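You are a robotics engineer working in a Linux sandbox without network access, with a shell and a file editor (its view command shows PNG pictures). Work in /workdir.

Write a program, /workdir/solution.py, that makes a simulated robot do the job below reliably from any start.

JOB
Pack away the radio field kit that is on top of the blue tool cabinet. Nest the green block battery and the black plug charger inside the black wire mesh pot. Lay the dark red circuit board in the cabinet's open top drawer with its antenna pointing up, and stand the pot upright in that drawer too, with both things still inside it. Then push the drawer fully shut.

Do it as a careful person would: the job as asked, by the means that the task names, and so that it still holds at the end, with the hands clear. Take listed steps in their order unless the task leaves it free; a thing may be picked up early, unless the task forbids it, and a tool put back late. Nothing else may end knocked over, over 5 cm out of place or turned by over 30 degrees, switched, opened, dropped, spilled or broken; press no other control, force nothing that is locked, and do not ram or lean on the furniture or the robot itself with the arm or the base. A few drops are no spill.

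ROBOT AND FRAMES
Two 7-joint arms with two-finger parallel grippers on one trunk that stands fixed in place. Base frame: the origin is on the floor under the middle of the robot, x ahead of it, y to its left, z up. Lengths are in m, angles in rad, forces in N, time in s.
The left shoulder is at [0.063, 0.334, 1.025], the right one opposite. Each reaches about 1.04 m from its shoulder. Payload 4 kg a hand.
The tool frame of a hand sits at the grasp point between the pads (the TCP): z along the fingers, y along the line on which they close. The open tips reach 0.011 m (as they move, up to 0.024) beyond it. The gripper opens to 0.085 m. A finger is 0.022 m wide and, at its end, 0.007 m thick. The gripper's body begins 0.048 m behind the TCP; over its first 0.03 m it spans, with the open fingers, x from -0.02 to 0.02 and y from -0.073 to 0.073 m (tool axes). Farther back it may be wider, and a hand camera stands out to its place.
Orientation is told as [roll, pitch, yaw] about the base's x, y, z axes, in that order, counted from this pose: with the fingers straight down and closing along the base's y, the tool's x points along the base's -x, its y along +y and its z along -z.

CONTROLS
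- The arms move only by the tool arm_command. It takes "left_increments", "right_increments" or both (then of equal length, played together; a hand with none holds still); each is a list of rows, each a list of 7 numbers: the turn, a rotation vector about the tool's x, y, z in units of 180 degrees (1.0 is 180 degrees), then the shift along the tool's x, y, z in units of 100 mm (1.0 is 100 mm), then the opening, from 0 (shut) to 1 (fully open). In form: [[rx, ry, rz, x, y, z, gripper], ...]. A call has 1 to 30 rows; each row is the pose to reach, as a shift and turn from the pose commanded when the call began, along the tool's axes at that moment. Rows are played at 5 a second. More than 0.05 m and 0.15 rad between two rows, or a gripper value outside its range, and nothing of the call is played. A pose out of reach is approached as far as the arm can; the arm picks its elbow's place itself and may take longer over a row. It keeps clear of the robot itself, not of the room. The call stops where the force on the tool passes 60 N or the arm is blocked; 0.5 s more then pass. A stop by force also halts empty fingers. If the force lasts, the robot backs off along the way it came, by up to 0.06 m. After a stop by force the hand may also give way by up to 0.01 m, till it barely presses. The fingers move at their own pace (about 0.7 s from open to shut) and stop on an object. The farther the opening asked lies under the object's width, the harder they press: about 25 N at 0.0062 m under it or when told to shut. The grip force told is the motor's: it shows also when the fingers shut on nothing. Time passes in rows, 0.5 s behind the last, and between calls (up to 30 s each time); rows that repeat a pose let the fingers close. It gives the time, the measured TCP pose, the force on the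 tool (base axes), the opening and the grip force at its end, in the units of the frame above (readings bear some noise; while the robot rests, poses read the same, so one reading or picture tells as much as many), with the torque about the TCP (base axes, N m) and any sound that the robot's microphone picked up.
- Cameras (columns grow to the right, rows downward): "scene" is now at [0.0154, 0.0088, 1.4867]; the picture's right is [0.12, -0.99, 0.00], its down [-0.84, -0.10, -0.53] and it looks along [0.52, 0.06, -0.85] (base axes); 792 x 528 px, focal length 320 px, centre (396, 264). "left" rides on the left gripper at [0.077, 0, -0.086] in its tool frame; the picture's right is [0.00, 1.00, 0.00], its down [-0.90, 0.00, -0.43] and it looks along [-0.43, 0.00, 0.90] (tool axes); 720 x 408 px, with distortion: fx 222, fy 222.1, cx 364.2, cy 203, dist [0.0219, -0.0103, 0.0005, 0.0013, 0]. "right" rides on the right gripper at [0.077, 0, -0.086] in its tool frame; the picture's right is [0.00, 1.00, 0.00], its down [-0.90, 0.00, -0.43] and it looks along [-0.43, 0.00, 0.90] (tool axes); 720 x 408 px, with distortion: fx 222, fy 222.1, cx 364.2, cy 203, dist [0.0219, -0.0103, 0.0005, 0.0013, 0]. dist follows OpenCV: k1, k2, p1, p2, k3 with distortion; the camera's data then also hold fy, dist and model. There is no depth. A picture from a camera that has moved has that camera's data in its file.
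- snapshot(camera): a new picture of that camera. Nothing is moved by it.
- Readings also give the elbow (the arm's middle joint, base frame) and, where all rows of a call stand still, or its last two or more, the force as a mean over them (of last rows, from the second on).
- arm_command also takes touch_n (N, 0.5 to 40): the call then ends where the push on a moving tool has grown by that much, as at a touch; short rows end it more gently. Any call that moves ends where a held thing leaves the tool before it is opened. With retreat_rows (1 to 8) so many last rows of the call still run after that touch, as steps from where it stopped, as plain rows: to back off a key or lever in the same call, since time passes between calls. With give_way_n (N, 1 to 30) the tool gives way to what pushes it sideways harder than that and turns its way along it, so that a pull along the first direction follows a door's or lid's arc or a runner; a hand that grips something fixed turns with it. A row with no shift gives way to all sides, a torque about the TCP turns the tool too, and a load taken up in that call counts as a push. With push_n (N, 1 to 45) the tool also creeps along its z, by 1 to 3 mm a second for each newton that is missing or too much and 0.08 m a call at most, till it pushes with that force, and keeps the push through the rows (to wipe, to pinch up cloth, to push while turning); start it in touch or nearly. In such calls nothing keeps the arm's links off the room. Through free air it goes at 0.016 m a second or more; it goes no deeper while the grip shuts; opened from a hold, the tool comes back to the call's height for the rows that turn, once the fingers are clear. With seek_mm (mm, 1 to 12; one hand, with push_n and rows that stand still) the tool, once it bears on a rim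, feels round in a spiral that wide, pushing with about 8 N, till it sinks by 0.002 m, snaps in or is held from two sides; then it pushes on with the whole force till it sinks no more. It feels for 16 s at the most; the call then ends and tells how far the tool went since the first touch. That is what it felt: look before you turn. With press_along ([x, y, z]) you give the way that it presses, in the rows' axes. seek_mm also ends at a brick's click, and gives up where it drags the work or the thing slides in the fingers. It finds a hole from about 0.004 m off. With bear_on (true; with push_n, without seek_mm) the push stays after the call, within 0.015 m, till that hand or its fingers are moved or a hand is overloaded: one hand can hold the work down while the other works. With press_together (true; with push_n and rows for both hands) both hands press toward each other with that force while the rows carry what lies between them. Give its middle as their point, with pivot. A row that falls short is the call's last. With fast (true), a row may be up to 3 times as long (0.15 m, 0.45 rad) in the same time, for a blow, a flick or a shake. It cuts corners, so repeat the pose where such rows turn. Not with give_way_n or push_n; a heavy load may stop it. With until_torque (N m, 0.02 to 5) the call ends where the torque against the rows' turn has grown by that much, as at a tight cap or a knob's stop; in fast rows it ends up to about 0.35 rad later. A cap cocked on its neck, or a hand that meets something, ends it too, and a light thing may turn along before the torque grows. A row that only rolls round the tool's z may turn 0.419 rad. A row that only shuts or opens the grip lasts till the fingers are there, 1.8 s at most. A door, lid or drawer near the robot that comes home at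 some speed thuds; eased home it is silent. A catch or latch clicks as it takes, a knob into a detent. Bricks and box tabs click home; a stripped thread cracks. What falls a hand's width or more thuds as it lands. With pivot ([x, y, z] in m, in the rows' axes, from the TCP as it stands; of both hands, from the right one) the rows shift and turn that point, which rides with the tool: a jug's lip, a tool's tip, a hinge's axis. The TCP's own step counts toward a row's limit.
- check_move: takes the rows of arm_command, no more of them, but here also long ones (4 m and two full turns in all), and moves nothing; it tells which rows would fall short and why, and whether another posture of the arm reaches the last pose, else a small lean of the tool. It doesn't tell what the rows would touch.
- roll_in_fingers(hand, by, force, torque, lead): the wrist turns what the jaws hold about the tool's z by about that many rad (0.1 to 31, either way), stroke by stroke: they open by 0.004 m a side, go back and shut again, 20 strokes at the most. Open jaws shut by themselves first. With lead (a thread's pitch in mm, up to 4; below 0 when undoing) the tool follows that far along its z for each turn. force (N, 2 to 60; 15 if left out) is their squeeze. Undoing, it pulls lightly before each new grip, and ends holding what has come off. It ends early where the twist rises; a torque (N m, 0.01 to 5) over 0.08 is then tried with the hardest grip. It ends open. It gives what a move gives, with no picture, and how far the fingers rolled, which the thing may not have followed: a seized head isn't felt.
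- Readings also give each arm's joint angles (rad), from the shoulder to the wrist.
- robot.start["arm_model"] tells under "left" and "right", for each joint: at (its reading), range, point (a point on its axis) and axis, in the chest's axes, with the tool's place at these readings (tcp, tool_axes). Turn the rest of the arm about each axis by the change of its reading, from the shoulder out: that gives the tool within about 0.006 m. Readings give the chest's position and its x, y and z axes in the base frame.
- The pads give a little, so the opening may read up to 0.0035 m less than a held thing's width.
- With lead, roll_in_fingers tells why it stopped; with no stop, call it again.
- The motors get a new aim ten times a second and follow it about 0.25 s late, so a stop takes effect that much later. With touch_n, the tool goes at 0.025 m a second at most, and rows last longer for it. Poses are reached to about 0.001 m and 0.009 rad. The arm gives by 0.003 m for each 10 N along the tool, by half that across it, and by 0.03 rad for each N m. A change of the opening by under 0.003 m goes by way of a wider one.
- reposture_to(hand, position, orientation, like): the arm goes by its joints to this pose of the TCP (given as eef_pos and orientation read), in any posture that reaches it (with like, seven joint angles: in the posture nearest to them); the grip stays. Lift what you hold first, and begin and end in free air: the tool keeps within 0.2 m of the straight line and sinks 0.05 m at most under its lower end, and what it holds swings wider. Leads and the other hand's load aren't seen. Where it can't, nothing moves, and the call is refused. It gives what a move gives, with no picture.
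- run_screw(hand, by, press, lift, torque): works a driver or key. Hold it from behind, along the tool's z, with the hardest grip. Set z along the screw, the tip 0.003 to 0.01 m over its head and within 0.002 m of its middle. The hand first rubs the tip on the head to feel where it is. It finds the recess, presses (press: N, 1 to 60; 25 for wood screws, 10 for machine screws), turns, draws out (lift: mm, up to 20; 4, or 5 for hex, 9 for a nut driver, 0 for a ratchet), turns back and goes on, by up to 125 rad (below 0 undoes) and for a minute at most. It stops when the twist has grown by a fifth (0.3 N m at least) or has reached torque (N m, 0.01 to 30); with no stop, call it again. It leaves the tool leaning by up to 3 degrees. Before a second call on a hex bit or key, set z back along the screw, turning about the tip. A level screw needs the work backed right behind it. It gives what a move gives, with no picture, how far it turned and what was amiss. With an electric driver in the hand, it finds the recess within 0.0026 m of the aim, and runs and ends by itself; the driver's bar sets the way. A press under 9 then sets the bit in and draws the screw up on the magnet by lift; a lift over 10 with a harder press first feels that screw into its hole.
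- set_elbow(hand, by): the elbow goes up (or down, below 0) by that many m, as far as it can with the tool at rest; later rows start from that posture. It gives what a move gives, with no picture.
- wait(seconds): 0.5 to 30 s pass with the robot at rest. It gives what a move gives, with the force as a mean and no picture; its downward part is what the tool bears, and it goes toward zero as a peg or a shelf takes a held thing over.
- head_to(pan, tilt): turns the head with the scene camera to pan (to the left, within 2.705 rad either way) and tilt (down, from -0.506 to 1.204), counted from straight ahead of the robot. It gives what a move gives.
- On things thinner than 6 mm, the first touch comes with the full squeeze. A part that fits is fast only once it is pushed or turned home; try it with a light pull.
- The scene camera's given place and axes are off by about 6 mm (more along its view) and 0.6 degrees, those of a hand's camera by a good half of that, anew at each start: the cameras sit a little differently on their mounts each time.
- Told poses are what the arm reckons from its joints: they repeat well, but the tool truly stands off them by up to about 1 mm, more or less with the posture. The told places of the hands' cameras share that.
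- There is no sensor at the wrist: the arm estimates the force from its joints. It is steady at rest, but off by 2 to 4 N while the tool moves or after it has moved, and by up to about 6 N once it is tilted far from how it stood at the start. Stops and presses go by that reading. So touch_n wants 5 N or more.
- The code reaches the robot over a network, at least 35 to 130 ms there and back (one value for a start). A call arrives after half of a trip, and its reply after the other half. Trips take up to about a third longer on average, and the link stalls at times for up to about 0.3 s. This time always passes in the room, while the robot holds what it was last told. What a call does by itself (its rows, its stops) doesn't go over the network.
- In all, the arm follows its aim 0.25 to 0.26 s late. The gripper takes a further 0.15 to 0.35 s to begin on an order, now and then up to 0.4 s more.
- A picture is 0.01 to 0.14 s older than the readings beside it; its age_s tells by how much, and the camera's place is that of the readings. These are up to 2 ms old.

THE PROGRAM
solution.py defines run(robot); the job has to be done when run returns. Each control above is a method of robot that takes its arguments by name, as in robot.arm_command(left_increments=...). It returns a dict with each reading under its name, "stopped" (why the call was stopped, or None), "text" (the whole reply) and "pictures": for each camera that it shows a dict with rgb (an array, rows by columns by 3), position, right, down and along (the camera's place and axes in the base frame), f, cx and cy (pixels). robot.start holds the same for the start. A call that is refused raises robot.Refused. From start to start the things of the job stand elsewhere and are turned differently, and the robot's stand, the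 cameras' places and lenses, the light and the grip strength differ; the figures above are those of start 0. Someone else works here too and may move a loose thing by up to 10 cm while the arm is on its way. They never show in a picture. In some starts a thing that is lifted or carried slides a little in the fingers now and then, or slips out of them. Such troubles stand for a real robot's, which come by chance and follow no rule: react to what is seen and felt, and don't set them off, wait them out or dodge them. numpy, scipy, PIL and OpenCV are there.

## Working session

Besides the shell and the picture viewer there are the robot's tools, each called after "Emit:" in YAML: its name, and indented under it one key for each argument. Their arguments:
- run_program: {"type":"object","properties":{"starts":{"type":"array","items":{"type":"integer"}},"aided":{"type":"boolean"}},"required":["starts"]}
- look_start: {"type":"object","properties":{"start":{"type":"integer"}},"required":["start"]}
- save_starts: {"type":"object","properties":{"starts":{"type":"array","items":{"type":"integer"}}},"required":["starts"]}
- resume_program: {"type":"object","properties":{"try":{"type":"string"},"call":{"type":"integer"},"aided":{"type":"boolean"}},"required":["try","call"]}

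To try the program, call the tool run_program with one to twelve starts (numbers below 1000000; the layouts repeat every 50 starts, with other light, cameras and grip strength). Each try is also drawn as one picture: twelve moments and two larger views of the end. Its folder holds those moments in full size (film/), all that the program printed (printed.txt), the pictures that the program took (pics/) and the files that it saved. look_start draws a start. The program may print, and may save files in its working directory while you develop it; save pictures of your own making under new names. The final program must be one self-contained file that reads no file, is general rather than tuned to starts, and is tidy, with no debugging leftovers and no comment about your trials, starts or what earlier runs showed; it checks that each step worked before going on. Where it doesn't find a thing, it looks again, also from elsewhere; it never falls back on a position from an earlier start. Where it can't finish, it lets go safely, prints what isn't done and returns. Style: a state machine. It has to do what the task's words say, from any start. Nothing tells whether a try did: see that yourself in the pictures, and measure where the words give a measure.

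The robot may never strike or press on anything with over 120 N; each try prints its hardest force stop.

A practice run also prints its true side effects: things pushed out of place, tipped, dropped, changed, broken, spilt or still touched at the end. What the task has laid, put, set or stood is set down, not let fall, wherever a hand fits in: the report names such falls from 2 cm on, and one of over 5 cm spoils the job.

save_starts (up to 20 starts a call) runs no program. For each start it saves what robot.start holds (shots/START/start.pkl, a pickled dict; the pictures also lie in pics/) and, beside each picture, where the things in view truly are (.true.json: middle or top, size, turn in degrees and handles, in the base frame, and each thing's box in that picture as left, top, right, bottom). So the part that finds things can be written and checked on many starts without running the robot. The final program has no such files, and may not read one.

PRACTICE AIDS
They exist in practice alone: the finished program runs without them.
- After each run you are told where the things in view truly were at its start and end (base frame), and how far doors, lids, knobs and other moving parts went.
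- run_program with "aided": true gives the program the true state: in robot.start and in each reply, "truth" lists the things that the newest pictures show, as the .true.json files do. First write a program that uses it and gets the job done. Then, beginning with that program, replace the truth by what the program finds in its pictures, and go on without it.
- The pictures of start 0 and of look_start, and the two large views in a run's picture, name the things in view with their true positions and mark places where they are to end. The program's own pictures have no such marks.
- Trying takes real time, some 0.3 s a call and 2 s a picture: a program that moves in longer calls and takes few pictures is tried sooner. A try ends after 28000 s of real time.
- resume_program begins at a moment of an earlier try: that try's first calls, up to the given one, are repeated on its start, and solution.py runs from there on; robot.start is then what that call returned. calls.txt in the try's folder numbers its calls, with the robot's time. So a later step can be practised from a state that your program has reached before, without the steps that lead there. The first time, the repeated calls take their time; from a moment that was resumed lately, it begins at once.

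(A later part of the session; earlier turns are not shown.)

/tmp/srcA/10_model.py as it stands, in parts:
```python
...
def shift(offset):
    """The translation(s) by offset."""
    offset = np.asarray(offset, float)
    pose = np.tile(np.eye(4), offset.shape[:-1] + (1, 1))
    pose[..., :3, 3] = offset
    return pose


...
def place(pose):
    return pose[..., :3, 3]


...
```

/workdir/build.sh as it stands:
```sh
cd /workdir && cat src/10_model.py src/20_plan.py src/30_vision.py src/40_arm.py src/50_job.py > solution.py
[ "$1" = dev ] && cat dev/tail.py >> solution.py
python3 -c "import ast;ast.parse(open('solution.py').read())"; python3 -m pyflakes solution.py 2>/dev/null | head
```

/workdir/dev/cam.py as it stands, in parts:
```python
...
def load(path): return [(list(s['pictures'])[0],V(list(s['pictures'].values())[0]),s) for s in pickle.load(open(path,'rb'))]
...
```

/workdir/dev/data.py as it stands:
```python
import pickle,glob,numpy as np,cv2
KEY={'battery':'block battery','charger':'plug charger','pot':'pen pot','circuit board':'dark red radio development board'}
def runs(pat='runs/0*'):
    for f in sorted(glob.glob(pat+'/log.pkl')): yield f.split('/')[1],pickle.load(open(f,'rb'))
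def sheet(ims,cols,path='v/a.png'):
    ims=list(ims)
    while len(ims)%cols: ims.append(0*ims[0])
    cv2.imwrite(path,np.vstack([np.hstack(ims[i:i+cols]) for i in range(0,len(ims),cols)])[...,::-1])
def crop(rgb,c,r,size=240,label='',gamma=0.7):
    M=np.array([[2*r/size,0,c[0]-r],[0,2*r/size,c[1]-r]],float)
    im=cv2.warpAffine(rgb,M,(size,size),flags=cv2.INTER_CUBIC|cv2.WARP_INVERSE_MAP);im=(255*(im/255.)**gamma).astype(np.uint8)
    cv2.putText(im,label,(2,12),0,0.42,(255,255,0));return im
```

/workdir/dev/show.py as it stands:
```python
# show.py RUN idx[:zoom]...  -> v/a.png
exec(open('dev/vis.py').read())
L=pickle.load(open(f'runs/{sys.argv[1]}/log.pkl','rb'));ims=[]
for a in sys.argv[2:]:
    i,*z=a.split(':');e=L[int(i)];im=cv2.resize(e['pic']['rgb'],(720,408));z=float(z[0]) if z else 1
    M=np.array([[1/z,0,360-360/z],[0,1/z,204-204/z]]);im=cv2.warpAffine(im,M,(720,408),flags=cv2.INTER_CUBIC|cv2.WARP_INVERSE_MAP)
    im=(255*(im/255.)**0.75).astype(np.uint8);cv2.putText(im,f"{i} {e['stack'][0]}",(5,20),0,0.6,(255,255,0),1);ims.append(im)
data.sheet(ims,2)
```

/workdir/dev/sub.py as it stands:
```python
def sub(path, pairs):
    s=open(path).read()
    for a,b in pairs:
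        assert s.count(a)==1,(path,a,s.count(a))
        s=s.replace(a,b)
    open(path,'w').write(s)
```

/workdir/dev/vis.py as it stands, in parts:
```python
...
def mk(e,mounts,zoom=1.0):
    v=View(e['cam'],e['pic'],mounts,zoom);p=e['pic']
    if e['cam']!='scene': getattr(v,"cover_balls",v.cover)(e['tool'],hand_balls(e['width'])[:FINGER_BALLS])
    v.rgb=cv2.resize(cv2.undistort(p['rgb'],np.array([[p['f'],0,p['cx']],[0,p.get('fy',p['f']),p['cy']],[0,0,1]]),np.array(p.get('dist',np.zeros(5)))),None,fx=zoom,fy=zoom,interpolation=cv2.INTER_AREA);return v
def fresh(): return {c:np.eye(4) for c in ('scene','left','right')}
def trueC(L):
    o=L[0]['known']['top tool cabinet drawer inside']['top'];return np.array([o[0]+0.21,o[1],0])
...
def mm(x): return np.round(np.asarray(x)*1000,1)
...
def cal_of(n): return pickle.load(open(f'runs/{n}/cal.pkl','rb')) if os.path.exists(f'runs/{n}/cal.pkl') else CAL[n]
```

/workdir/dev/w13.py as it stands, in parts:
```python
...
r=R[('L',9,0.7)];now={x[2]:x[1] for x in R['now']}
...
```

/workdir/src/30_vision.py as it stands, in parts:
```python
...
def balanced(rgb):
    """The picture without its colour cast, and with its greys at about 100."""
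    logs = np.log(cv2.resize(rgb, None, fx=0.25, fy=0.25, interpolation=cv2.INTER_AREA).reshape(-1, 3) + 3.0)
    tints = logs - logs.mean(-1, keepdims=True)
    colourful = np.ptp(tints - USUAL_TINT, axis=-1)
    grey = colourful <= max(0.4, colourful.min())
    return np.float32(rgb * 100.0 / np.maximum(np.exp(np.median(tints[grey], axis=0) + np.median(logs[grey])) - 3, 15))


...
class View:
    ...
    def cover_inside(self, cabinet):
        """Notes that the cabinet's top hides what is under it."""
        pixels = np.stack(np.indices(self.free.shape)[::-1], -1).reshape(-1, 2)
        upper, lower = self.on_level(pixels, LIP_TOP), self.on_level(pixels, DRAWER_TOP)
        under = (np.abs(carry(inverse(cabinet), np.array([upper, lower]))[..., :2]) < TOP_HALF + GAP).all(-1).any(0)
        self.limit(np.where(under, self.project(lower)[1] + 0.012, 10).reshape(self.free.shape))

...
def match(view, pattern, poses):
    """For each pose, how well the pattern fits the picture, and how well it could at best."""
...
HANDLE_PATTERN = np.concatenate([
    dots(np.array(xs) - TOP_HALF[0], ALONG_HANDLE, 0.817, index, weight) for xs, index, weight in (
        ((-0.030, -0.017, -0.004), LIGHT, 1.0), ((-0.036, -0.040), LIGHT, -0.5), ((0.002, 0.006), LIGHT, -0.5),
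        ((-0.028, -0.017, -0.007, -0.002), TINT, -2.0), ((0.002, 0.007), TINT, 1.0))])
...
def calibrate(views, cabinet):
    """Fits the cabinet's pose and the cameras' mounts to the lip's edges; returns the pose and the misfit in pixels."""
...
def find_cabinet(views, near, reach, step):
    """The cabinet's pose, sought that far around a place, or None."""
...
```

```bash
cd /workdir; cat dev/slips.py; for d in runs/01[5-8]_* runs/02[5-8]_*; do n=$(grep -c "left the tool\|no longer in the fingers" $d/printed.txt); [ $n -gt 0 ] && echo -n "$(basename $d):$n "; done; echo; ls -d runs/01[5-8]_* runs/02[5-8]_* | wc -l; python3 - <<'E'
import glob,re,collections
car=collections.Counter();sl=collections.Counter()
for d in sorted(glob.glob('runs/01[5-8]_*')+glob.glob('runs/025_*')):
    try: T=[l for l in open(d+'/trace.txt') if ' calls ' in l]
    except: continue
    for a,b in zip(T,T[1:]):
        m=re.search(r'cpu\d+ (.*) (left|right) (\w+) c',a)
        if not m: continue
        k=(m[1],m[3])
        if a.startswith('carry'): car[k]+=1
        if a.split()[0] in('carry','aim','nest','set_down') and b.startswith('recover'): sl[k]+=1;print(d[5:],a.strip())
for k in car: print(k,car[k],sl[k])
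E
```

```text
import pickle,glob,sys,numpy as np
for f in sorted(sum([glob.glob(f'runs/{a}*/calls.pkl') for a in sys.argv[1:]],[])):
    C=pickle.load(open(f,'rb'));g=None
    for i,c in enumerate(C):
        r=c[2]
        if len(c)>3 and c[3]=='grasp': g=r
        s=r.get('stopped')
        if s and ('left the' in s or 'leav' in s or 'lost' in s or 'touch_n' not in c[1]):
            side=max(('left','right'),key=lambda k:np.linalg.norm(np.array(r[k+'_eef_pos'])-g[k+'_eef_pos'])) if g else 'left'
            print(f[5:-10],i,c[3] if len(c)>3 else '',s[:80],'| since grasp',g and np.round((np.array(r[side+'_eef_pos'])-g[side+'_eef_pos'])*1000),g and round(r['clock']-g['clock'],1),'w',g and g[side+'_grip_width'],r[side+'_grip_width'])
016_start136:2 016_start162:2 016_start28:2 016_start73:1 017_start1001:2 017_start1002:2 018_start1018:4 018_start1021:2 018_start1029:2 018_start1031:2 025_start1039:4 025_start2009:2 025_start2012:4 025_start2017:2 026_start1033:2 026_start1034:6 026_start1038:1 026_start2022:2 027_start2022:1 028_start1034:1 028_start2022:1 028_start3025:1 
64
016_start136 carry calls 31-33 t69 cpu0 battery left nestings c5>7 w0.0000
016_start162 carry calls 108-110 t252 cpu0 circuit board right drawer_places c0>1 w0.0000
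016_start28 carry calls 110-111 t249 cpu0 circuit board right drawer_places c0>1 w0.0000
016_start73 set_down calls 42-44 t108 cpu0 battery right top_places c21>7 w0.0000
017_start1001 nest calls 57-58 t127 cpu0 battery right nestings c0>6 w0.0000
017_start1002 carry calls 65-68 t146 cpu0 charger left nestings c0>5 w0.0000
018_start1018 carry calls 55-57 t127 cpu0 battery left nestings c0>5 w0.0000
018_start1018 carry calls 125-127 t254 cpu0 charger right nestings c0>9 w0.0000
018_start1021 carry calls 93-95 t195 cpu0 circuit board right drawer_places c0>1 w0.0000
018_start1029 carry calls 29-31 t70 cpu0 battery left nestings c0>8 w0.0000
018_start1031 carry calls 32-34 t73 cpu0 battery left nestings c0>7 w0.0000
025_start1039 carry calls 37-40 t88 cpu0 battery left nestings c0>6 w0.0000
025_start1039 carry calls 182-184 t394 cpu0 pot right drawer_places c0>1 w0.0000
025_start2009 nest calls 76-77 t155 cpu0 battery left nestings c0>6 w0.0000
025_start2012 carry calls 116-118 t259 cpu0 circuit board right drawer_places c0>1 w0.0000
025_start2012 carry calls 162-164 t344 cpu0 circuit board right drawer_places c0>1 w0.0056
025_start2017 carry calls 102-104 t213 cpu0 circuit board right drawer_places c0>1 w0.0000
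('battery', 'nestings') 51 7
('charger', 'nestings') 47 2
('circuit board', 'drawer_places') 50 6
('pot', 'drawer_places') 45 1
('battery', 'top_places') 7 1
('pot', 'top_places') 4 0
('charger', 'top_places') 5 0
```

```bash
cd /workdir; cp -r src dev/src_028; python3 - <<'E'
import glob,collections
c=collections.defaultdict(list)
for d in sorted(glob.glob('runs/01[5-8]_*')+glob.glob('runs/02[5-8]_*')):
    c[int(d.split('start')[1])%50].append(d[5:8])
print({k:c[k] for k in range(40)})
E
sh build.sh dev; tail -3 solution.py
```

```text
{0: ['015'], 1: ['017'], 2: ['017'], 3: ['017', '028'], 4: ['017'], 5: ['017'], 6: ['017'], 7: ['017'], 8: ['017', '018'], 9: ['016', '025'], 10: ['017'], 11: ['017'], 12: ['016', '025'], 13: ['017'], 14: ['017', '028'], 15: ['018'], 16: ['018'], 17: ['016', '025'], 18: ['018'], 19: ['018'], 20: ['018'], 21: ['018'], 22: ['016', '025', '026', '027', '028'], 23: ['016', '025'], 24: ['018'], 25: ['015', '028'], 26: ['018'], 27: ['018'], 28: ['016'], 29: ['018'], 30: ['016'], 31: ['018'], 32: ['025'], 33: ['025', '026', '027'], 34: ['025', '026', '027', '028'], 35: ['025', '026', '027'], 36: ['016'], 37: ['025', '026', '027'], 38: ['025', '026', '027', '028'], 39: ['025']}
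        open('trace.txt','w').write('\n'.join(FULL)+'\n')
        pickle.dump(CALLS,open('calls.pkl','wb'));pickle.dump(LOG,open('log.pkl','wb'))
        pickle.dump((j.room.cabinet,j.mounts),open('cal.pkl','wb'))
```

Emit:
run_program:
  starts: [4000,4001,4002,4004,4005,4006,4007,4010,4011,4013,4028,4030]
  aided: true

```text
start 4000: the program ran to its end; ended at 367 s after 176 calls; force stops 0; side effects: none; picture: runs/029_start4000/film.png
truly, at the start (base frame, m): block battery middle [0.601, 0.283, 0.874], turned 36.0 degrees; pen pot middle [0.606, -0.065, 0.899], turned -93.0 degrees; plug charger middle [0.617, 0.105, 0.862], turned -104.0 degrees; dark red radio development board middle [0.59, -0.206, 0.858], turned 28.0 degrees; top tool cabinet drawer inside top [0.516, 0.01, 0.706], turned -90.0 degrees; top tool cabinet drawer middle [0.419, 0.01, 0.741], slid to 0.2 (shut 0.0, open 0.375); stub antenna middle [0.642, -0.224, 0.896], turned 28.0 degrees; radio module middle [0.627, -0.222, 0.867], turned 28.0 degrees
truly, at the end (base frame, m): block battery middle [0.627, 0.075, 0.719], turned -169.0 degrees; pen pot middle [0.638, 0.077, 0.755], turned -62.0 degrees; plug charger middle [0.641, 0.075, 0.74], turned -16.0 degrees; dark red radio development board middle [0.606, -0.133, 0.714], turned -1.0 degrees; top tool cabinet drawer middle [0.619, 0.01, 0.741], slid to -0.0 (shut 0.0, open 0.375); TARE key middle [0.461, 0.447, 0.822], slid to -0.0 (shut 0.0, open 0.002); parts scale middle [0.515, 0.485, 0.811], turned -90.0 degrees
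truly, parts that move: top tool cabinet drawer slides from 0 (shut) to 375 (open) mm: 200 at the start, -0 to 200 on the way, -0 at the end; TARE key slides from 0 (shut) to 2 (open) mm: -0 at the start, -0 to -0 on the way, -0 at the end; hot plate switch turns from -12 (shut) to 12 (open) degrees: -12 at the start, -12 to -12 on the way, -12 at the end; hot plate heat knob turns from -120 (shut) to 120 (open) degrees: -0 at the start, -0 to -0 on the way, -0 at the end; hot plate cooling rotor turns from 0 (shut) to 360 (open) degrees: 0 at the start, 0 to 0 on the way, 0 at the end; second tool cabinet drawer slides from 0 (shut) to 375 (open) mm: 0 at the start, 0 to 0 on the way, 0 at the end
  STOP 36 
CARRY: the left arm did not get through: stopped in row 9 (left hand): the held thing left the tool; the commanded pose is now the measured one
The battery is in the pot.
The charger is in the pot.
The circuit board is in the drawer.
The pot is in the drawer.
The drawer is shut, and the job is done.
steps 45 pics 28 ['drawer -0.0004999999999999918']

start 4001: the program ran to its end; ended at 326 s after 152 calls; force stops 0; side effects: none; picture: runs/029_start4001/film.png
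truly, at the start (base frame, m): block battery middle [0.913, 0.032, 0.874], turned -87.0 degrees; pen pot middle [0.705, -0.098, 0.899], turned -114.0 degrees; plug charger middle [0.681, 0.173, 0.862], turned 116.0 degrees; dark red radio development board middle [0.725, -0.307, 0.858], turned 14.0 degrees; top tool cabinet drawer inside top [0.666, -0.09, 0.706], turned -90.0 degrees; top tool cabinet drawer middle [0.569, -0.09, 0.741], slid to 0.2 (shut 0.0, open 0.375)
truly, at the end (base frame, m): block battery middle [0.787, -0.088, 0.719], turned -88.0 degrees; pen pot middle [0.791, -0.091, 0.755], turned -104.0 degrees; plug charger middle [0.791, -0.093, 0.74], turned -94.0 degrees; dark red radio development board middle [0.758, -0.301, 0.714], turned -2.0 degrees; top tool cabinet drawer middle [0.769, -0.09, 0.741], slid to -0.0 (shut 0.0, open 0.375); TARE key middle [0.611, 0.347, 0.822], slid to -0.0 (shut 0.0, open 0.002)
truly, parts that move: top tool cabinet drawer slides from 0 (shut) to 375 (open) mm: 200 at the start, -0 to 200 on the way, -0 at the end; TARE key slides from 0 (shut) to 2 (open) mm: -0 at the start, -0 to -0 on the way, -0 at the end; hot plate switch turns from -12 (shut) to 12 (open) degrees: -12 at the start, -12 to -12 on the way, -12 at the end; hot plate heat knob turns from -120 (shut) to 120 (open) degrees: -0 at the start, -0 to -0 on the way, -0 at the end; hot plate cooling rotor turns from 0 (shut) to 360 (open) degrees: 0 at the start, 0 to 0 on the way, 0 at the end; second tool cabinet drawer slides from 0 (shut) to 375 (open) mm: 0 at the start, 0 to 0 on the way, 0 at the end
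The battery is on a handier spot.
The battery is in the pot.
The charger is in the pot.
The circuit board is in the drawer.
The pot is in the drawer.
The drawer is shut, and the job is done.
steps 44 pics 23 ['drawer -0.0004999999999999918']

start 4002: the program ran to its end; ended at 420 s after 223 calls; force stops 0; side effects: none; picture: runs/029_start4002/film.png
truly, at the start (base frame, m): block battery middle [0.61, 0.1, 0.874], turned -174.0 degrees; pen pot middle [0.593, -0.04, 0.899], turned -139.0 degrees; plug charger middle [0.602, 0.19, 0.862], turned -129.0 degrees; dark red radio development board middle [0.562, -0.257, 0.858], turned 9.0 degrees; top tool cabinet drawer inside top [0.516, -0.04, 0.706], turned -90.0 degrees; top tool cabinet drawer middle [0.419, -0.04, 0.741], slid to 0.2 (shut 0.0, open 0.375); empty beaker middle [0.7, 0.16, 0.897], turned -90.0 degrees; TARE key middle [0.461, 0.397, 0.822], slid to -0.0 (shut 0.0, open 0.002); parts scale middle [0.515, 0.435, 0.811], turned -90.0 degrees; stub antenna middle [0.605, -0.291, 0.896], turned 9.0 degrees; radio module middle [0.592, -0.284, 0.867], turned 9.0 degrees
truly, at the end (base frame, m): top tool cabinet drawer middle [0.619, -0.04, 0.741], slid to 0.0 (shut 0.0, open 0.375); TARE key middle [0.461, 0.397, 0.822], slid to -0.0 (shut 0.0, open 0.002); parts scale middle [0.515, 0.435, 0.811], turned -90.0 degrees; purple pasted board middle [0.515, 0.59, 0.801], turned -78.0 degrees
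truly, parts that move: top tool cabinet drawer slides from 0 (shut) to 375 (open) mm: 200 at the start, -0 to 200 on the way, 0 at the end; TARE key slides from 0 (shut) to 2 (open) mm: -0 at the start, -0 to -0 on the way, -0 at the end; hot plate switch turns from -12 (shut) to 12 (open) degrees: -12 at the start, -12 to -12 on the way, -12 at the end; hot plate heat knob turns from -120 (shut) to 120 (open) degrees: -0 at the start, -0 to -0 on the way, -0 at the end
MEASURE: the cabinet and its drawer do not show clearly
  STOP 68 
CARRY: the left arm did not get through: stopped in row 9 (left hand): the held thing left the tool; the commanded pose is now the measured one
The battery has been moved.
The battery is in the pot.
The charger is in the pot.
The circuit board is in the drawer.
The pot is in the drawer.
The drawer is shut, and the job is done.
steps 52 pics 37 ['drawer 8.673617379884035e-18']

start 4004: the program ran to its end; ended at 258 s after 129 calls; force stops 0; side effects: none; picture: runs/029_start4004/film.png
truly, at the start (base frame, m): block battery middle [0.849, 0.025, 0.874], turned 143.0 degrees; pen pot middle [0.77, -0.06, 0.899], turned -90.0 degrees; plug charger middle [0.74, 0.196, 0.862], turned -137.0 degrees; dark red radio development board middle [0.749, -0.215, 0.859], turned 112.0 degrees; top tool cabinet drawer inside top [0.716, -0.04, 0.706], turned -90.0 degrees; top tool cabinet drawer middle [0.619, -0.04, 0.741], slid to 0.2 (shut 0.0, open 0.375); stub antenna middle [0.773, -0.165, 0.896], turned 112.0 degrees; radio module middle [0.769, -0.18, 0.868], turned 112.0 degrees
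truly, at the end (base frame, m): block battery middle [0.858, 0.033, 0.719], turned -168.0 degrees; pen pot middle [0.843, 0.028, 0.755], turned -77.0 degrees; plug charger middle [0.827, 0.029, 0.754], turned -168.0 degrees; dark red radio development board middle [0.809, -0.178, 0.714], turned 157.0 degrees; top tool cabinet drawer middle [0.819, -0.04, 0.741], slid to -0.0 (shut 0.0, open 0.375)
truly, parts that move: top tool cabinet drawer slides from 0 (shut) to 375 (open) mm: 200 at the start, -0 to 200 on the way, -0 at the end; TARE key slides from 0 (shut) to 2 (open) mm: -0 at the start, -0 to -0 on the way, -0 at the end; hot plate switch turns from -12 (shut) to 12 (open) degrees: -12 at the start, -12 to -12 on the way, -12 at the end; hot plate heat knob turns from -120 (shut) to 120 (open) degrees: -0 at the start, -0 to -0 on the way, -0 at the end; hot plate cooling rotor turns from 0 (shut) to 360 (open) degrees: 0 at the start, 0 to 0 on the way, 0 at the end
The battery is in the pot.
The charger is in the pot.
The circuit board is in the drawer.
The pot is in the drawer.
The drawer is shut, and the job is done.
steps 37 pics 20 ['drawer 0.0005000000000000091']

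start 4005: the program ran to its end; ended at 261 s after 122 calls; force stops 0; side effects: none; picture: runs/029_start4005/film.png
truly, at the start (base frame, m): block battery middle [0.641, -0.037, 0.874], turned 91.0 degrees; pen pot middle [0.696, 0.047, 0.899], turned -170.0 degrees; plug charger middle [0.537, 0.025, 0.862], turned 126.0 degrees; dark red radio development board middle [0.578, -0.279, 0.858], turned -16.0 degrees; top tool cabinet drawer inside top [0.516, -0.04, 0.706], turned -90.0 degrees; top tool cabinet drawer middle [0.419, -0.04, 0.741], slid to 0.2 (shut 0.0, open 0.375); stub antenna middle [0.604, -0.327, 0.896], turned -16.0 degrees; empty beaker middle [0.7, 0.16, 0.897], turned -90.0 degrees; radio module middle [0.594, -0.315, 0.867], turned -16.0 degrees; TARE key middle [0.461, 0.397, 0.822], slid to -0.0 (shut 0.0, open 0.002)
truly, at the end (base frame, m): top tool cabinet drawer middle [0.619, -0.04, 0.741], slid to -0.0 (shut 0.0, open 0.375); TARE key middle [0.461, 0.397, 0.822], slid to -0.0 (shut 0.0, open 0.002); parts scale middle [0.515, 0.435, 0.811], turned -90.0 degrees; purple pasted board middle [0.515, 0.59, 0.801], turned -78.0 degrees
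truly, parts that move: top tool cabinet drawer slides from 0 (shut) to 375 (open) mm: 200 at the start, -0 to 200 on the way, -0 at the end; TARE key slides from 0 (shut) to 2 (open) mm: -0 at the start, -0 to -0 on the way, -0 at the end; hot plate switch turns from -12 (shut) to 12 (open) degrees: -12 at the start, -12 to -12 on the way, -12 at the end; hot plate heat knob turns from -120 (shut) to 120 (open) degrees: -0 at the start, -0 to -0 on the way, -0 at the end; BTN1 button slides from 0 (shut) to 1 (open) mm: -0 at the start, -0 to -0 on the way, -0 at the end; BTN0 button slides from 0 (shut) to 1 (open) mm: -0 at the start, -0 to -0 on the way, -0 at the end; hot plate cooling rotor turns from 0 (shut) to 360 (open) degrees: 0 at the start, 0 to 0 on the way, 0 at the end
The battery is in the pot.
The charger is in the pot.
The circuit board is in the drawer.
The pot is in the drawer.
The drawer is shut, and the job is done.
steps 37 pics 20 ['drawer -0.0004999999999999918']

start 4006: the program ran to its end; ended at 301 s after 136 calls; force stops 0; side effects: none; picture: runs/029_start4006/film.png
truly, at the start (base frame, m): block battery middle [0.783, 0.085, 0.874], turned 116.0 degrees; pen pot middle [0.65, -0.015, 0.899], turned -104.0 degrees; plug charger middle [0.672, 0.204, 0.862], turned 58.0 degrees; dark red radio development board middle [0.665, -0.299, 0.858], turned 89.0 degrees; top tool cabinet drawer inside top [0.616, -0.04, 0.706], turned -90.0 degrees; top tool cabinet drawer middle [0.519, -0.04, 0.741], slid to 0.2 (shut 0.0, open 0.375); stub antenna middle [0.706, -0.262, 0.896], turned 89.0 degrees; radio module middle [0.697, -0.274, 0.867], turned 89.0 degrees; TARE key middle [0.561, 0.397, 0.822],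 slid to -0.0 (shut 0.0, open 0.002); empty beaker middle [0.8, 0.16, 0.897], turned -90.0 degrees
truly, at the end (base frame, m): block battery middle [0.753, 0.015, 0.735], turned -32.0 degrees; pen pot middle [0.739, -0.006, 0.755], turned -89.0 degrees; plug charger middle [0.733, -0.015, 0.731], turned 168.0 degrees; dark red radio development board middle [0.706, -0.212, 0.714], turned 178.0 degrees; top tool cabinet drawer middle [0.719, -0.04, 0.741], slid to -0.0 (shut 0.0, open 0.375); TARE key middle [0.561, 0.397, 0.822], slid to -0.0 (shut 0.0, open 0.002)
truly, parts that move: top tool cabinet drawer slides from 0 (shut) to 375 (open) mm: 200 at the start, -0 to 200 on the way, -0 at the end; TARE key slides from 0 (shut) to 2 (open) mm: -0 at the start, -0 to -0 on the way, -0 at the end; hot plate switch turns from -12 (shut) to 12 (open) degrees: -12 at the start, -12 to -12 on the way, -12 at the end; hot plate heat knob turns from -120 (shut) to 120 (open) degrees: -0 at the start, -0 to -0 on the way, -0 at the end; hot plate cooling rotor turns from 0 (shut) to 360 (open) degrees: 0 at the start, 0 to 0 on the way, 0 at the end; second tool cabinet drawer slides from 0 (shut) to 375 (open) mm: 0 at the start, 0 to 0 on the way, 0 at the end
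The battery is in the pot.
The charger is in the pot.
The circuit board is in the drawer.
The pot is in the drawer.
The drawer is shut, and the job is done.
steps 37 pics 20 ['drawer -0.0009999999999999922']

start 4007: the program ran to its end; ended at 274 s after 126 calls; force stops 0; side effects: none; picture: runs/029_start4007/film.png
truly, at the start (base frame, m): block battery middle [0.6, -0.039, 0.874], turned -169.0 degrees; pen pot middle [0.56, -0.223, 0.899], turned -13.0 degrees; plug charger middle [0.678, 0.011, 0.862], turned -147.0 degrees; dark red radio development board middle [0.582, -0.357, 0.859], turned 146.0 degrees; top tool cabinet drawer inside top [0.516, -0.09, 0.706], turned -90.0 degrees; top tool cabinet drawer middle [0.419, -0.09, 0.741], slid to 0.2 (shut 0.0, open 0.375); stub antenna middle [0.573, -0.302, 0.896], turned 146.0 degrees; radio module middle [0.579, -0.316, 0.867], turned 146.0 degrees; empty beaker middle [0.7, 0.11, 0.897], turned -90.0 degrees; TARE key middle [0.461, 0.347, 0.822], slid to -0.0 (shut 0.0, open 0.002)
truly, at the end (base frame, m): top tool cabinet drawer middle [0.619, -0.09, 0.741], slid to -0.0 (shut 0.0, open 0.375); TARE key middle [0.461, 0.347, 0.822], slid to -0.0 (shut 0.0, open 0.002); parts scale middle [0.515, 0.385, 0.811], turned -90.0 degrees; purple pasted board middle [0.515, 0.54, 0.801], turned -78.0 degrees
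truly, parts that move: top tool cabinet drawer slides from 0 (shut) to 375 (open) mm: 200 at the start, -0 to 200 on the way, -0 at the end; TARE key slides from 0 (shut) to 2 (open) mm: -0 at the start, -0 to -0 on the way, -0 at the end; hot plate switch turns from -12 (shut) to 12 (open) degrees: -12 at the start, -12 to -12 on the way, -12 at the end; hot plate heat knob turns from -120 (shut) to 120 (open) degrees: -0 at the start, -0 to -0 on the way, -0 at the end
The battery is in the pot.
The charger is in the pot.
The circuit board is in the drawer.
The pot is in the drawer.
The drawer is shut, and the job is done.
steps 37 pics 20 ['drawer -0.0009999999999999922']

start 4010: the program ran to its end; ended at 272 s after 133 calls; force stops 0; side effects: none; picture: runs/029_start4010/film.png
truly, at the start (base frame, m): block battery middle [0.871, 0.236, 0.874], turned -135.0 degrees; pen pot middle [0.787, 0.005, 0.899], turned 164.0 degrees; plug charger middle [0.78, 0.165, 0.862], turned 136.0 degrees; dark red radio development board middle [0.772, -0.252, 0.858], turned 148.0 degrees; top tool cabinet drawer inside top [0.716, -0.04, 0.706], turned -90.0 degrees; top tool cabinet drawer middle [0.619, -0.04, 0.741], slid to 0.2 (shut 0.0, open 0.375)
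truly, at the end (base frame, m): block battery middle [0.834, 0.104, 0.719], turned 155.0 degrees; pen pot middle [0.843, 0.1, 0.755], turned 177.0 degrees; plug charger middle [0.861, 0.092, 0.741], turned -138.0 degrees; dark red radio development board middle [0.806, -0.179, 0.714], turned 177.0 degrees; top tool cabinet drawer middle [0.819, -0.04, 0.741], slid to -0.0 (shut 0.0, open 0.375)
truly, parts that move: top tool cabinet drawer slides from 0 (shut) to 375 (open) mm: 200 at the start, -0 to 200 on the way, -0 at the end; TARE key slides from 0 (shut) to 2 (open) mm: -0 at the start, -0 to -0 on the way, -0 at the end; hot plate switch turns from -12 (shut) to 12 (open) degrees: -12 at the start, -12 to -12 on the way, -12 at the end; hot plate heat knob turns from -120 (shut) to 120 (open) degrees: -0 at the start, -0 to -0 on the way, -0 at the end; hot plate cooling rotor turns from 0 (shut) to 360 (open) degrees: 0 at the start, 0 to 0 on the way, 0 at the end
The battery is in the pot.
The charger is in the pot.
The circuit board is in the drawer.
The pot is in the drawer.
The drawer is shut, and the job is done.
steps 37 pics 20 ['drawer -0.0009999999999999922']

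start 4011: the program ran to its end; ended at 357 s after 171 calls; force stops 0; side effects: none; picture: runs/029_start4011/film.png
truly, at the start (base frame, m): block battery middle [0.713, 0.251, 0.874], turned -71.0 degrees; pen pot middle [0.604, -0.142, 0.899], turned 164.0 degrees; plug charger middle [0.643, 0.164, 0.862], turned 71.0 degrees; dark red radio development board middle [0.641, -0.287, 0.858], turned -163.0 degrees; top tool cabinet drawer inside top [0.566, -0.04, 0.706], turned -90.0 degrees; top tool cabinet drawer middle [0.469, -0.04, 0.741], slid to 0.2 (shut 0.0, open 0.375); stub antenna middle [0.593, -0.26, 0.896], turned -163.0 degrees; radio module middle [0.608, -0.264, 0.867], turned -163.0 degrees; TARE key middle [0.511, 0.397, 0.822], slid to -0.0 (shut 0.0, open 0.002); purple pasted board middle [0.565, 0.59, 0.801], turned -78.0 degrees; parts scale middle [0.565, 0.435, 0.811], turned -90.0 degrees
truly, at the end (base frame, m): block battery middle [0.682, 0.004, 0.719], turned -52.0 degrees; pen pot middle [0.691, -0.005, 0.755], turned 179.0 degrees; plug charger middle [0.689, -0.014, 0.74], turned -177.0 degrees; dark red radio development board middle [0.656, -0.213, 0.714], turned -163.0 degrees; top tool cabinet drawer middle [0.669, -0.04, 0.741], slid to -0.0 (shut 0.0, open 0.375); TARE key middle [0.511, 0.397, 0.822], slid to -0.0 (shut 0.0, open 0.002); parts scale middle [0.565, 0.435, 0.811], turned -90.0 degrees
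truly, parts that move: top tool cabinet drawer slides from 0 (shut) to 375 (open) mm: 200 at the start, -0 to 200 on the way, -0 at the end; TARE key slides from 0 (shut) to 2 (open) mm: -0 at the start, -0 to -0 on the way, -0 at the end; hot plate switch turns from -12 (shut) to 12 (open) degrees: -12 at the start, -12 to -12 on the way, -12 at the end; hot plate heat knob turns from -120 (shut) to 120 (open) degrees: -0 at the start, -0 to -0 on the way, -0 at the end; hot plate cooling rotor turns from 0 (shut) to 360 (open) degrees: 0 at the start, 0 to 0 on the way, 0 at the end; second tool cabinet drawer slides from 0 (shut) to 375 (open) mm: 0 at the start, 0 to 0 on the way, 0 at the end
  STOP 36 
CARRY: the right arm did not get through: stopped in row 8 (right hand): the held thing left the tool; the commanded pose is now the measured one
The battery is in the pot.
The charger is in the pot.
The circuit board is in the drawer.
The pot is in the drawer.
The drawer is shut, and the job is done.
steps 45 pics 28 ['drawer -0.0004999999999999918']

start 4013: the program ran to its end; ended at 412 s after 193 calls; force stops 0; side effects: none; picture: runs/029_start4013/film.png
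truly, at the start (base frame, m): block battery middle [0.672, -0.077, 0.874], turned 22.0 degrees; pen pot middle [0.747, 0.111, 0.899], turned -82.0 degrees; plug charger middle [0.856, 0.119, 0.862], turned 96.0 degrees; dark red radio development board middle [0.706, -0.237, 0.858], turned -26.0 degrees; top tool cabinet drawer inside top [0.666, 0.01, 0.706], turned -90.0 degrees; top tool cabinet drawer middle [0.569, 0.01, 0.741], slid to 0.2 (shut 0.0, open 0.375)
truly, at the end (base frame, m): top tool cabinet drawer middle [0.769, 0.01, 0.741], slid to -0.0 (shut 0.0, open 0.375); TARE key middle [0.611, 0.447, 0.822], slid to -0.0 (shut 0.0, open 0.002)
truly, parts that move: top tool cabinet drawer slides from 0 (shut) to 375 (open) mm: 200 at the start, -0 to 200 on the way, -0 at the end; TARE key slides from 0 (shut) to 2 (open) mm: -0 at the start, -0 to -0 on the way, -0 at the end; hot plate switch turns from -12 (shut) to 12 (open) degrees: -12 at the start, -12 to -12 on the way, -12 at the end; hot plate heat knob turns from -120 (shut) to 120 (open) degrees: -0 at the start, -0 to -0 on the way, -0 at the end; development board RESET button slides from 0 (shut) to 1 (open) mm: -0 at the start, -0 to -0 on the way, -0 at the end; hot plate cooling rotor turns from 0 (shut) to 360 (open) degrees: 0 at the start, 0 to 0 on the way, 0 at the end; second tool cabinet drawer slides from 0 (shut) to 375 (open) mm: 0 at the start, 0 to 0 on the way, 0 at the end
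The battery is in the pot.
The charger is on a handier spot.
The charger is in the pot.
The circuit board is in the drawer.
The pot is in the drawer.
The drawer is shut, and the job is done.
steps 52 pics 29 ['drawer 0.0005000000000000091']

start 4028: the program ran to its end; ended at 475 s after 232 calls; force stops 0; side effects: none; picture: runs/029_start4028/film.png
truly, at the start (base frame, m): block battery middle [0.863, 0.086, 0.874], turned -136.0 degrees; pen pot middle [0.695, -0.048, 0.899], turned -14.0 degrees; plug charger middle [0.882, 0.262, 0.862], turned 9.0 degrees; dark red radio development board middle [0.673, -0.238, 0.858], turned 96.0 degrees; top tool cabinet drawer inside top [0.616, -0.04, 0.706], turned -90.0 degrees; top tool cabinet drawer middle [0.519, -0.04, 0.741], slid to 0.2 (shut 0.0, open 0.375); TARE key middle [0.561, 0.397, 0.822], slid to -0.0 (shut 0.0, open 0.002); stub antenna middle [0.709, -0.197, 0.896], turned 96.0 degrees; radio module middle [0.702, -0.21, 0.867], turned 96.0 degrees
truly, at the end (base frame, m): block battery middle [0.747, -0.004, 0.719], turned 72.0 degrees; pen pot middle [0.742, -0.007, 0.755], turned -6.0 degrees; plug charger middle [0.743, -0.012, 0.74], turned -148.0 degrees; dark red radio development board middle [0.706, -0.218, 0.714], turned 6.0 degrees; top tool cabinet drawer middle [0.719, -0.04, 0.741], slid to -0.0 (shut 0.0, open 0.375); TARE key middle [0.561, 0.397, 0.822], slid to -0.0 (shut 0.0, open 0.002)
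truly, parts that move: top tool cabinet drawer slides from 0 (shut) to 375 (open) mm: 200 at the start, -0 to 200 on the way, -0 at the end; TARE key slides from 0 (shut) to 2 (open) mm: -0 at the start, -0 to -0 on the way, -0 at the end; hot plate switch turns from -12 (shut) to 12 (open) degrees: -12 at the start, -12 to -12 on the way, -12 at the end; hot plate heat knob turns from -120 (shut) to 120 (open) degrees: -0 at the start, -0 to -0 on the way, -0 at the end; hot plate cooling rotor turns from 0 (shut) to 360 (open) degrees: 0 at the start, 0 to 0 on the way, 0 at the end
The battery is in the pot.
The charger is on a handier spot.
GRASP: the fingers did not get the charger
The charger is in the pot.
The circuit board is in the drawer.
The pot is in the drawer.
The drawer is shut, and the job is done.
steps 55 pics 35 ['drawer 8.673617379884035e-18']

start 4030: the program ran to its end; ended at 319 s after 129 calls; force stops 0; side effects: none; picture: runs/029_start4030/film.png
truly, at the start (base frame, m): block battery middle [0.821, -0.034, 0.874], turned -76.0 degrees; pen pot middle [0.698, -0.001, 0.899], turned 102.0 degrees; plug charger middle [0.599, 0.141, 0.862], turned -98.0 degrees; dark red radio development board middle [0.588, -0.127, 0.858], turned -180.0 degrees; top tool cabinet drawer inside top [0.566, -0.09, 0.706], turned -90.0 degrees; top tool cabinet drawer middle [0.469, -0.09, 0.741], slid to 0.2 (shut 0.0, open 0.375); stub antenna middle [0.55, -0.087, 0.896], turned -180.0 degrees; radio module middle [0.562, -0.096, 0.867], turned -180.0 degrees; TARE key middle [0.511, 0.347, 0.822], slid to -0.0 (shut 0.0, open 0.002)
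truly, at the end (base frame, m): top tool cabinet drawer middle [0.669, -0.09, 0.741], slid to -0.0 (shut 0.0, open 0.375); TARE key middle [0.511, 0.347, 0.822], slid to -0.0 (shut 0.0, open 0.002); parts scale middle [0.565, 0.385, 0.811], turned -90.0 degrees; purple pasted board middle [0.565, 0.54, 0.801], turned -78.0 degrees
truly, parts that move: top tool cabinet drawer slides from 0 (shut) to 375 (open) mm: 200 at the start, -0 to 200 on the way, -0 at the end; TARE key slides from 0 (shut) to 2 (open) mm: -0 at the start, -0 to -0 on the way, -0 at the end; hot plate switch turns from -12 (shut) to 12 (open) degrees: -12 at the start, -12 to -12 on the way, -12 at the end; hot plate heat knob turns from -120 (shut) to 120 (open) degrees: -0 at the start, -0 to -0 on the way, -0 at the end; BTN1 button slides from 0 (shut) to 1 (open) mm: -0 at the start, -0 to -0 on the way, -0 at the end
The battery is in the pot.
The charger is in the pot.
The circuit board is in the drawer.
The pot is in the drawer.
The drawer is shut, and the job is done.
steps 37 pics 20 ['drawer 0.00150000000000001']
```

```bash
cd /workdir; head -12 runs/029_start4002/trace.txt; echo; sed -n 1,200p runs/029_start4028/trace.txt | grep -n -A14 "charger .* top_places" | sed -n 20,60p; python3 - <<'E'
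exec(open('dev/vis.py').read())
n='029_start4002';L=pickle.load(open(f'runs/{n}/log.pkl','rb'));cab,M0=cal_of(n)
M=fresh();ov=mk(L[0],M);vs=[mk(e,M) for e in L[1:5]]
c0=find_cabinet([ov],shift(0.9*X),0.4,0.008);print('overview',mm(place(c0)),'final',mm(place(cab)),'true',mm(trueC(L)))
c1=find_cabinet(vs,c0,0.06,0.005);print(c1 is not None and mm(place(c1)))
c2,mis=calibrate([ov,*vs],c1);print(mm(place(c2)),mis)
outs = np.arange(-0.01, 0.38, 0.0005)
score, best = sum(match(view, HANDLE_PATTERN, c2 @ shift(-outs[:, None] * X)) for view in vs);print(outs[score.argmax()],score.max(),best[score.argmax()])
for v in vs: print(match(v,HANDLE_PATTERN,(c2@shift(-0.2*X))[None])[:,0])
E
python3 dev/show.py 029_start4002 1 2 3 4
```

```text
begin calls 0-4 t17 cpu0 
survey calls 4-25 t49 cpu1 
drawer None
measure calls 25-25 t49 cpu0 
recover calls 25-27 t54 cpu0 
survey calls 27-56 t92 cpu1 
drawer 0.20050000000000018
measure calls 56-56 t92 cpu0 
locate 10 circuit board n6 s0.21 e1.6
locate 10 pot n6 s0.34 e0.8
locate 10 battery n6 s0.27 e0.9
locate 10 charger n6 s0.31 e1.2

47-survey calls 96-130 t251 cpu2 charger right nestings c0>5 w0.0851
48-locate 20 circuit board n6 s0.24 e1.3
49-locate 20 pot n6 s0.33 e1.5
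50-locate 20 battery n6 s0.00 enan
51-locate 20 charger n6 s0.35 e2.1
52-take_stock calls 130-130 t251 cpu9 charger right nestings c0>5 w0.0851
overview [739.  -40.4   0. ] final [724.5 -39.5   0. ] true [726. -40.   0.]
[723.5 -40.2   0. ]
[724.7 -39.9   0. ] 0.18861329634276836
0.028000000000000032 0.7878389 6.08889
[0.2834007 1.1000001]
[0. 0.]
[0.17217246 1.1555557 ]
[0.14051493 0.24444446]
```

View /workdir/v/a.png

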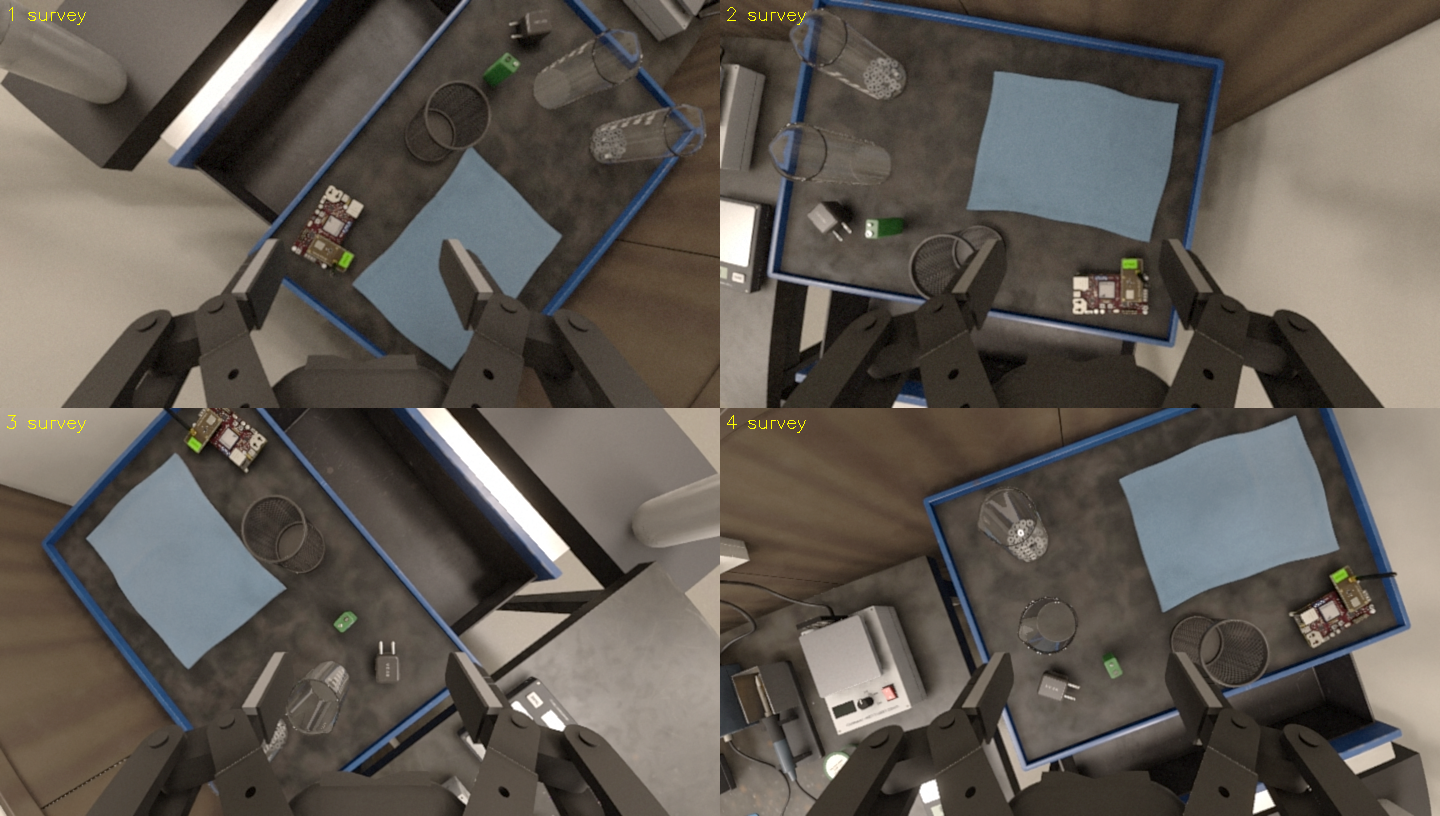

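```bash
cd /workdir && cat > dev/w23.py <<'E'
# handle fit: true peak against the best false one, surveys and final looks
exec(open('dev/vis.py').read())
cv2.setNumThreads(1)
outs=np.arange(-0.01,0.38,0.0005);R=[]
for n,L in runs('runs/0[12]*'):
    if n<'015' or '019'<=n<'025' or n[:3] in('026',): continue
    cab,M=cal_of(n)
    sets=[('s',L[1:5],0.2)]+[('c',[e],0.0) for e in L[-1:] if e['stack'][0]=='check_drawer']
    for kind,es,t in sets:
        vs=[mk(e,M) for e in es]
        if kind=='c': [v.cover_inside(cab) for v in vs]
        s,b=sum(match(v,HANDLE_PATTERN,cab@shift(-outs[:,None]*X)) for v in vs)
        R.append((n,kind,t,s,b))
pickle.dump(R,open(sys.argv[1],'wb'))
E
cat > dev/w24.py <<'E'
import pickle,sys,numpy as np
outs=np.arange(-0.01,0.38,0.0005)
for f in sys.argv[1:]:
  R=pickle.load(open(f,'rb'))
  for kind in 'sc':
    rows=[]
    for n,k,t,s,b in R:
        if k!=kind: continue
        q=s/(b+0.5);near=np.abs(outs-t)<0.008;i=np.where(near,q,-9).argmax();j=np.where(~near,q,-9).argmax()
        i2=np.where(near,s,-9).argmax();j2=np.where(~near,s,-9).argmax()
        rows.append((round(float(q[i]),2),round(float(q[j]),2),round(float(outs[j]),3),round(1000*float(outs[i]-t),1),round(float(s[i2]),2),round(float(s[j2]),2),n[:3]+'_'+n[9:]))
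    A=np.array([r[:6] for r in rows]);print(f,kind,len(rows),'true q',np.percentile(A[:,0],[0,5,50]),'false q',np.percentile(A[:,1],[50,95,100]),'err',np.percentile(A[:,3],[0,50,100]),'raw margin',(A[:,4]-A[:,5]).min().round(2))
    print('   ',sorted(rows,key=lambda r:r[0]-r[1])[:4])
E
export OMP_NUM_THREADS=1; rm -rf /tmp/srcB; cp -r src /tmp/srcB; python3 - <<'E'
import sys;sys.path.insert(0,'dev')
from sub import sub
sub('/tmp/srcB/30_vision.py',[
('''    """The picture without its colour cast, and with its greys at about 100."""''','''    """The picture without its colour cast, with its greys at about 100 and its glare white."""'''),
('''    return np.float32(rgb * 100.0 / np.maximum(np.exp(np.median(tints[grey], axis=0) + np.median(logs[grey])) - 3, 15))
''','''    gains = 100 / np.maximum(np.exp(np.median(tints[grey], axis=0) + np.median(logs[grey])) - 3, 15)
    return np.float32(np.minimum(rgb * gains, 255 * gains.min()))
''')])
E
(python3 dev/w23.py /tmp/h_a.pkl &  SRC=/tmp/srcB python3 dev/w23.py /tmp/h_b.pkl; wait); python3 dev/w24.py /tmp/h_a.pkl /tmp/h_b.pkl
```

```text
/tmp/h_a.pkl s 70 true q [0.21 0.24 0.45] false q [0.2  0.24 0.25] err [-5.5  0.5  2. ] raw margin -0.14
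    [(0.24, 0.2, 0.192, -5.5, 0.93, 0.81, '028_3025'), (0.21, 0.14, 0.269, 1.0, 0.64, 0.78, '029_4002'), (0.22, 0.13, 0.013, 0.5, 0.74, 0.82, '017_1013'), (0.24, 0.14, 0.315, 0.5, 0.82, 0.78, '025_1038')]
/tmp/h_a.pkl c 63 true q [0.27 0.33 0.38] false q [0.13  0.179 0.19 ] err [-2.  -0.5  1.5] raw margin 0.26
    [(0.27, 0.13, -0.009, -0.5, 0.51, 0.25, '028_3025'), (0.34, 0.19, -0.008, -2.0, 0.86, 0.48, '016_162'), (0.33, 0.16, -0.008, -2.0, 0.65, 0.34, '025_2009'), (0.35, 0.17, -0.008, -1.0, 0.71, 0.38, '016_109')]
/tmp/h_b.pkl s 70 true q [0.31  0.36  0.485] false q [0.21 0.25 0.26] err [-5.5  0.5  2. ] raw margin 0.16
    [(0.31, 0.26, 0.192, -5.5, 1.16, 1.0, '028_3025'), (0.34, 0.25, 0.186, 0.5, 0.93, 0.74, '025_1035'), (0.34, 0.24, 0.187, 0.5, 0.93, 0.74, '027_1035'), (0.38, 0.25, 0.187, 0.0, 1.25, 0.86, '016_567')]
/tmp/h_b.pkl c 63 true q [0.27 0.33 0.39] false q [0.13 0.18 0.19] err [-2.  -0.5  1.5] raw margin 0.26
    [(0.27, 0.13, -0.009, -0.5, 0.51, 0.25, '028_3025'), (0.34, 0.19, -0.008, -2.0, 0.85, 0.48, '016_162'), (0.33, 0.17, -0.008, -2.0, 0.66, 0.34, '025_2009'), (0.35, 0.17, -0.008, -1.0, 0.71, 0.38, '016_109')]
```

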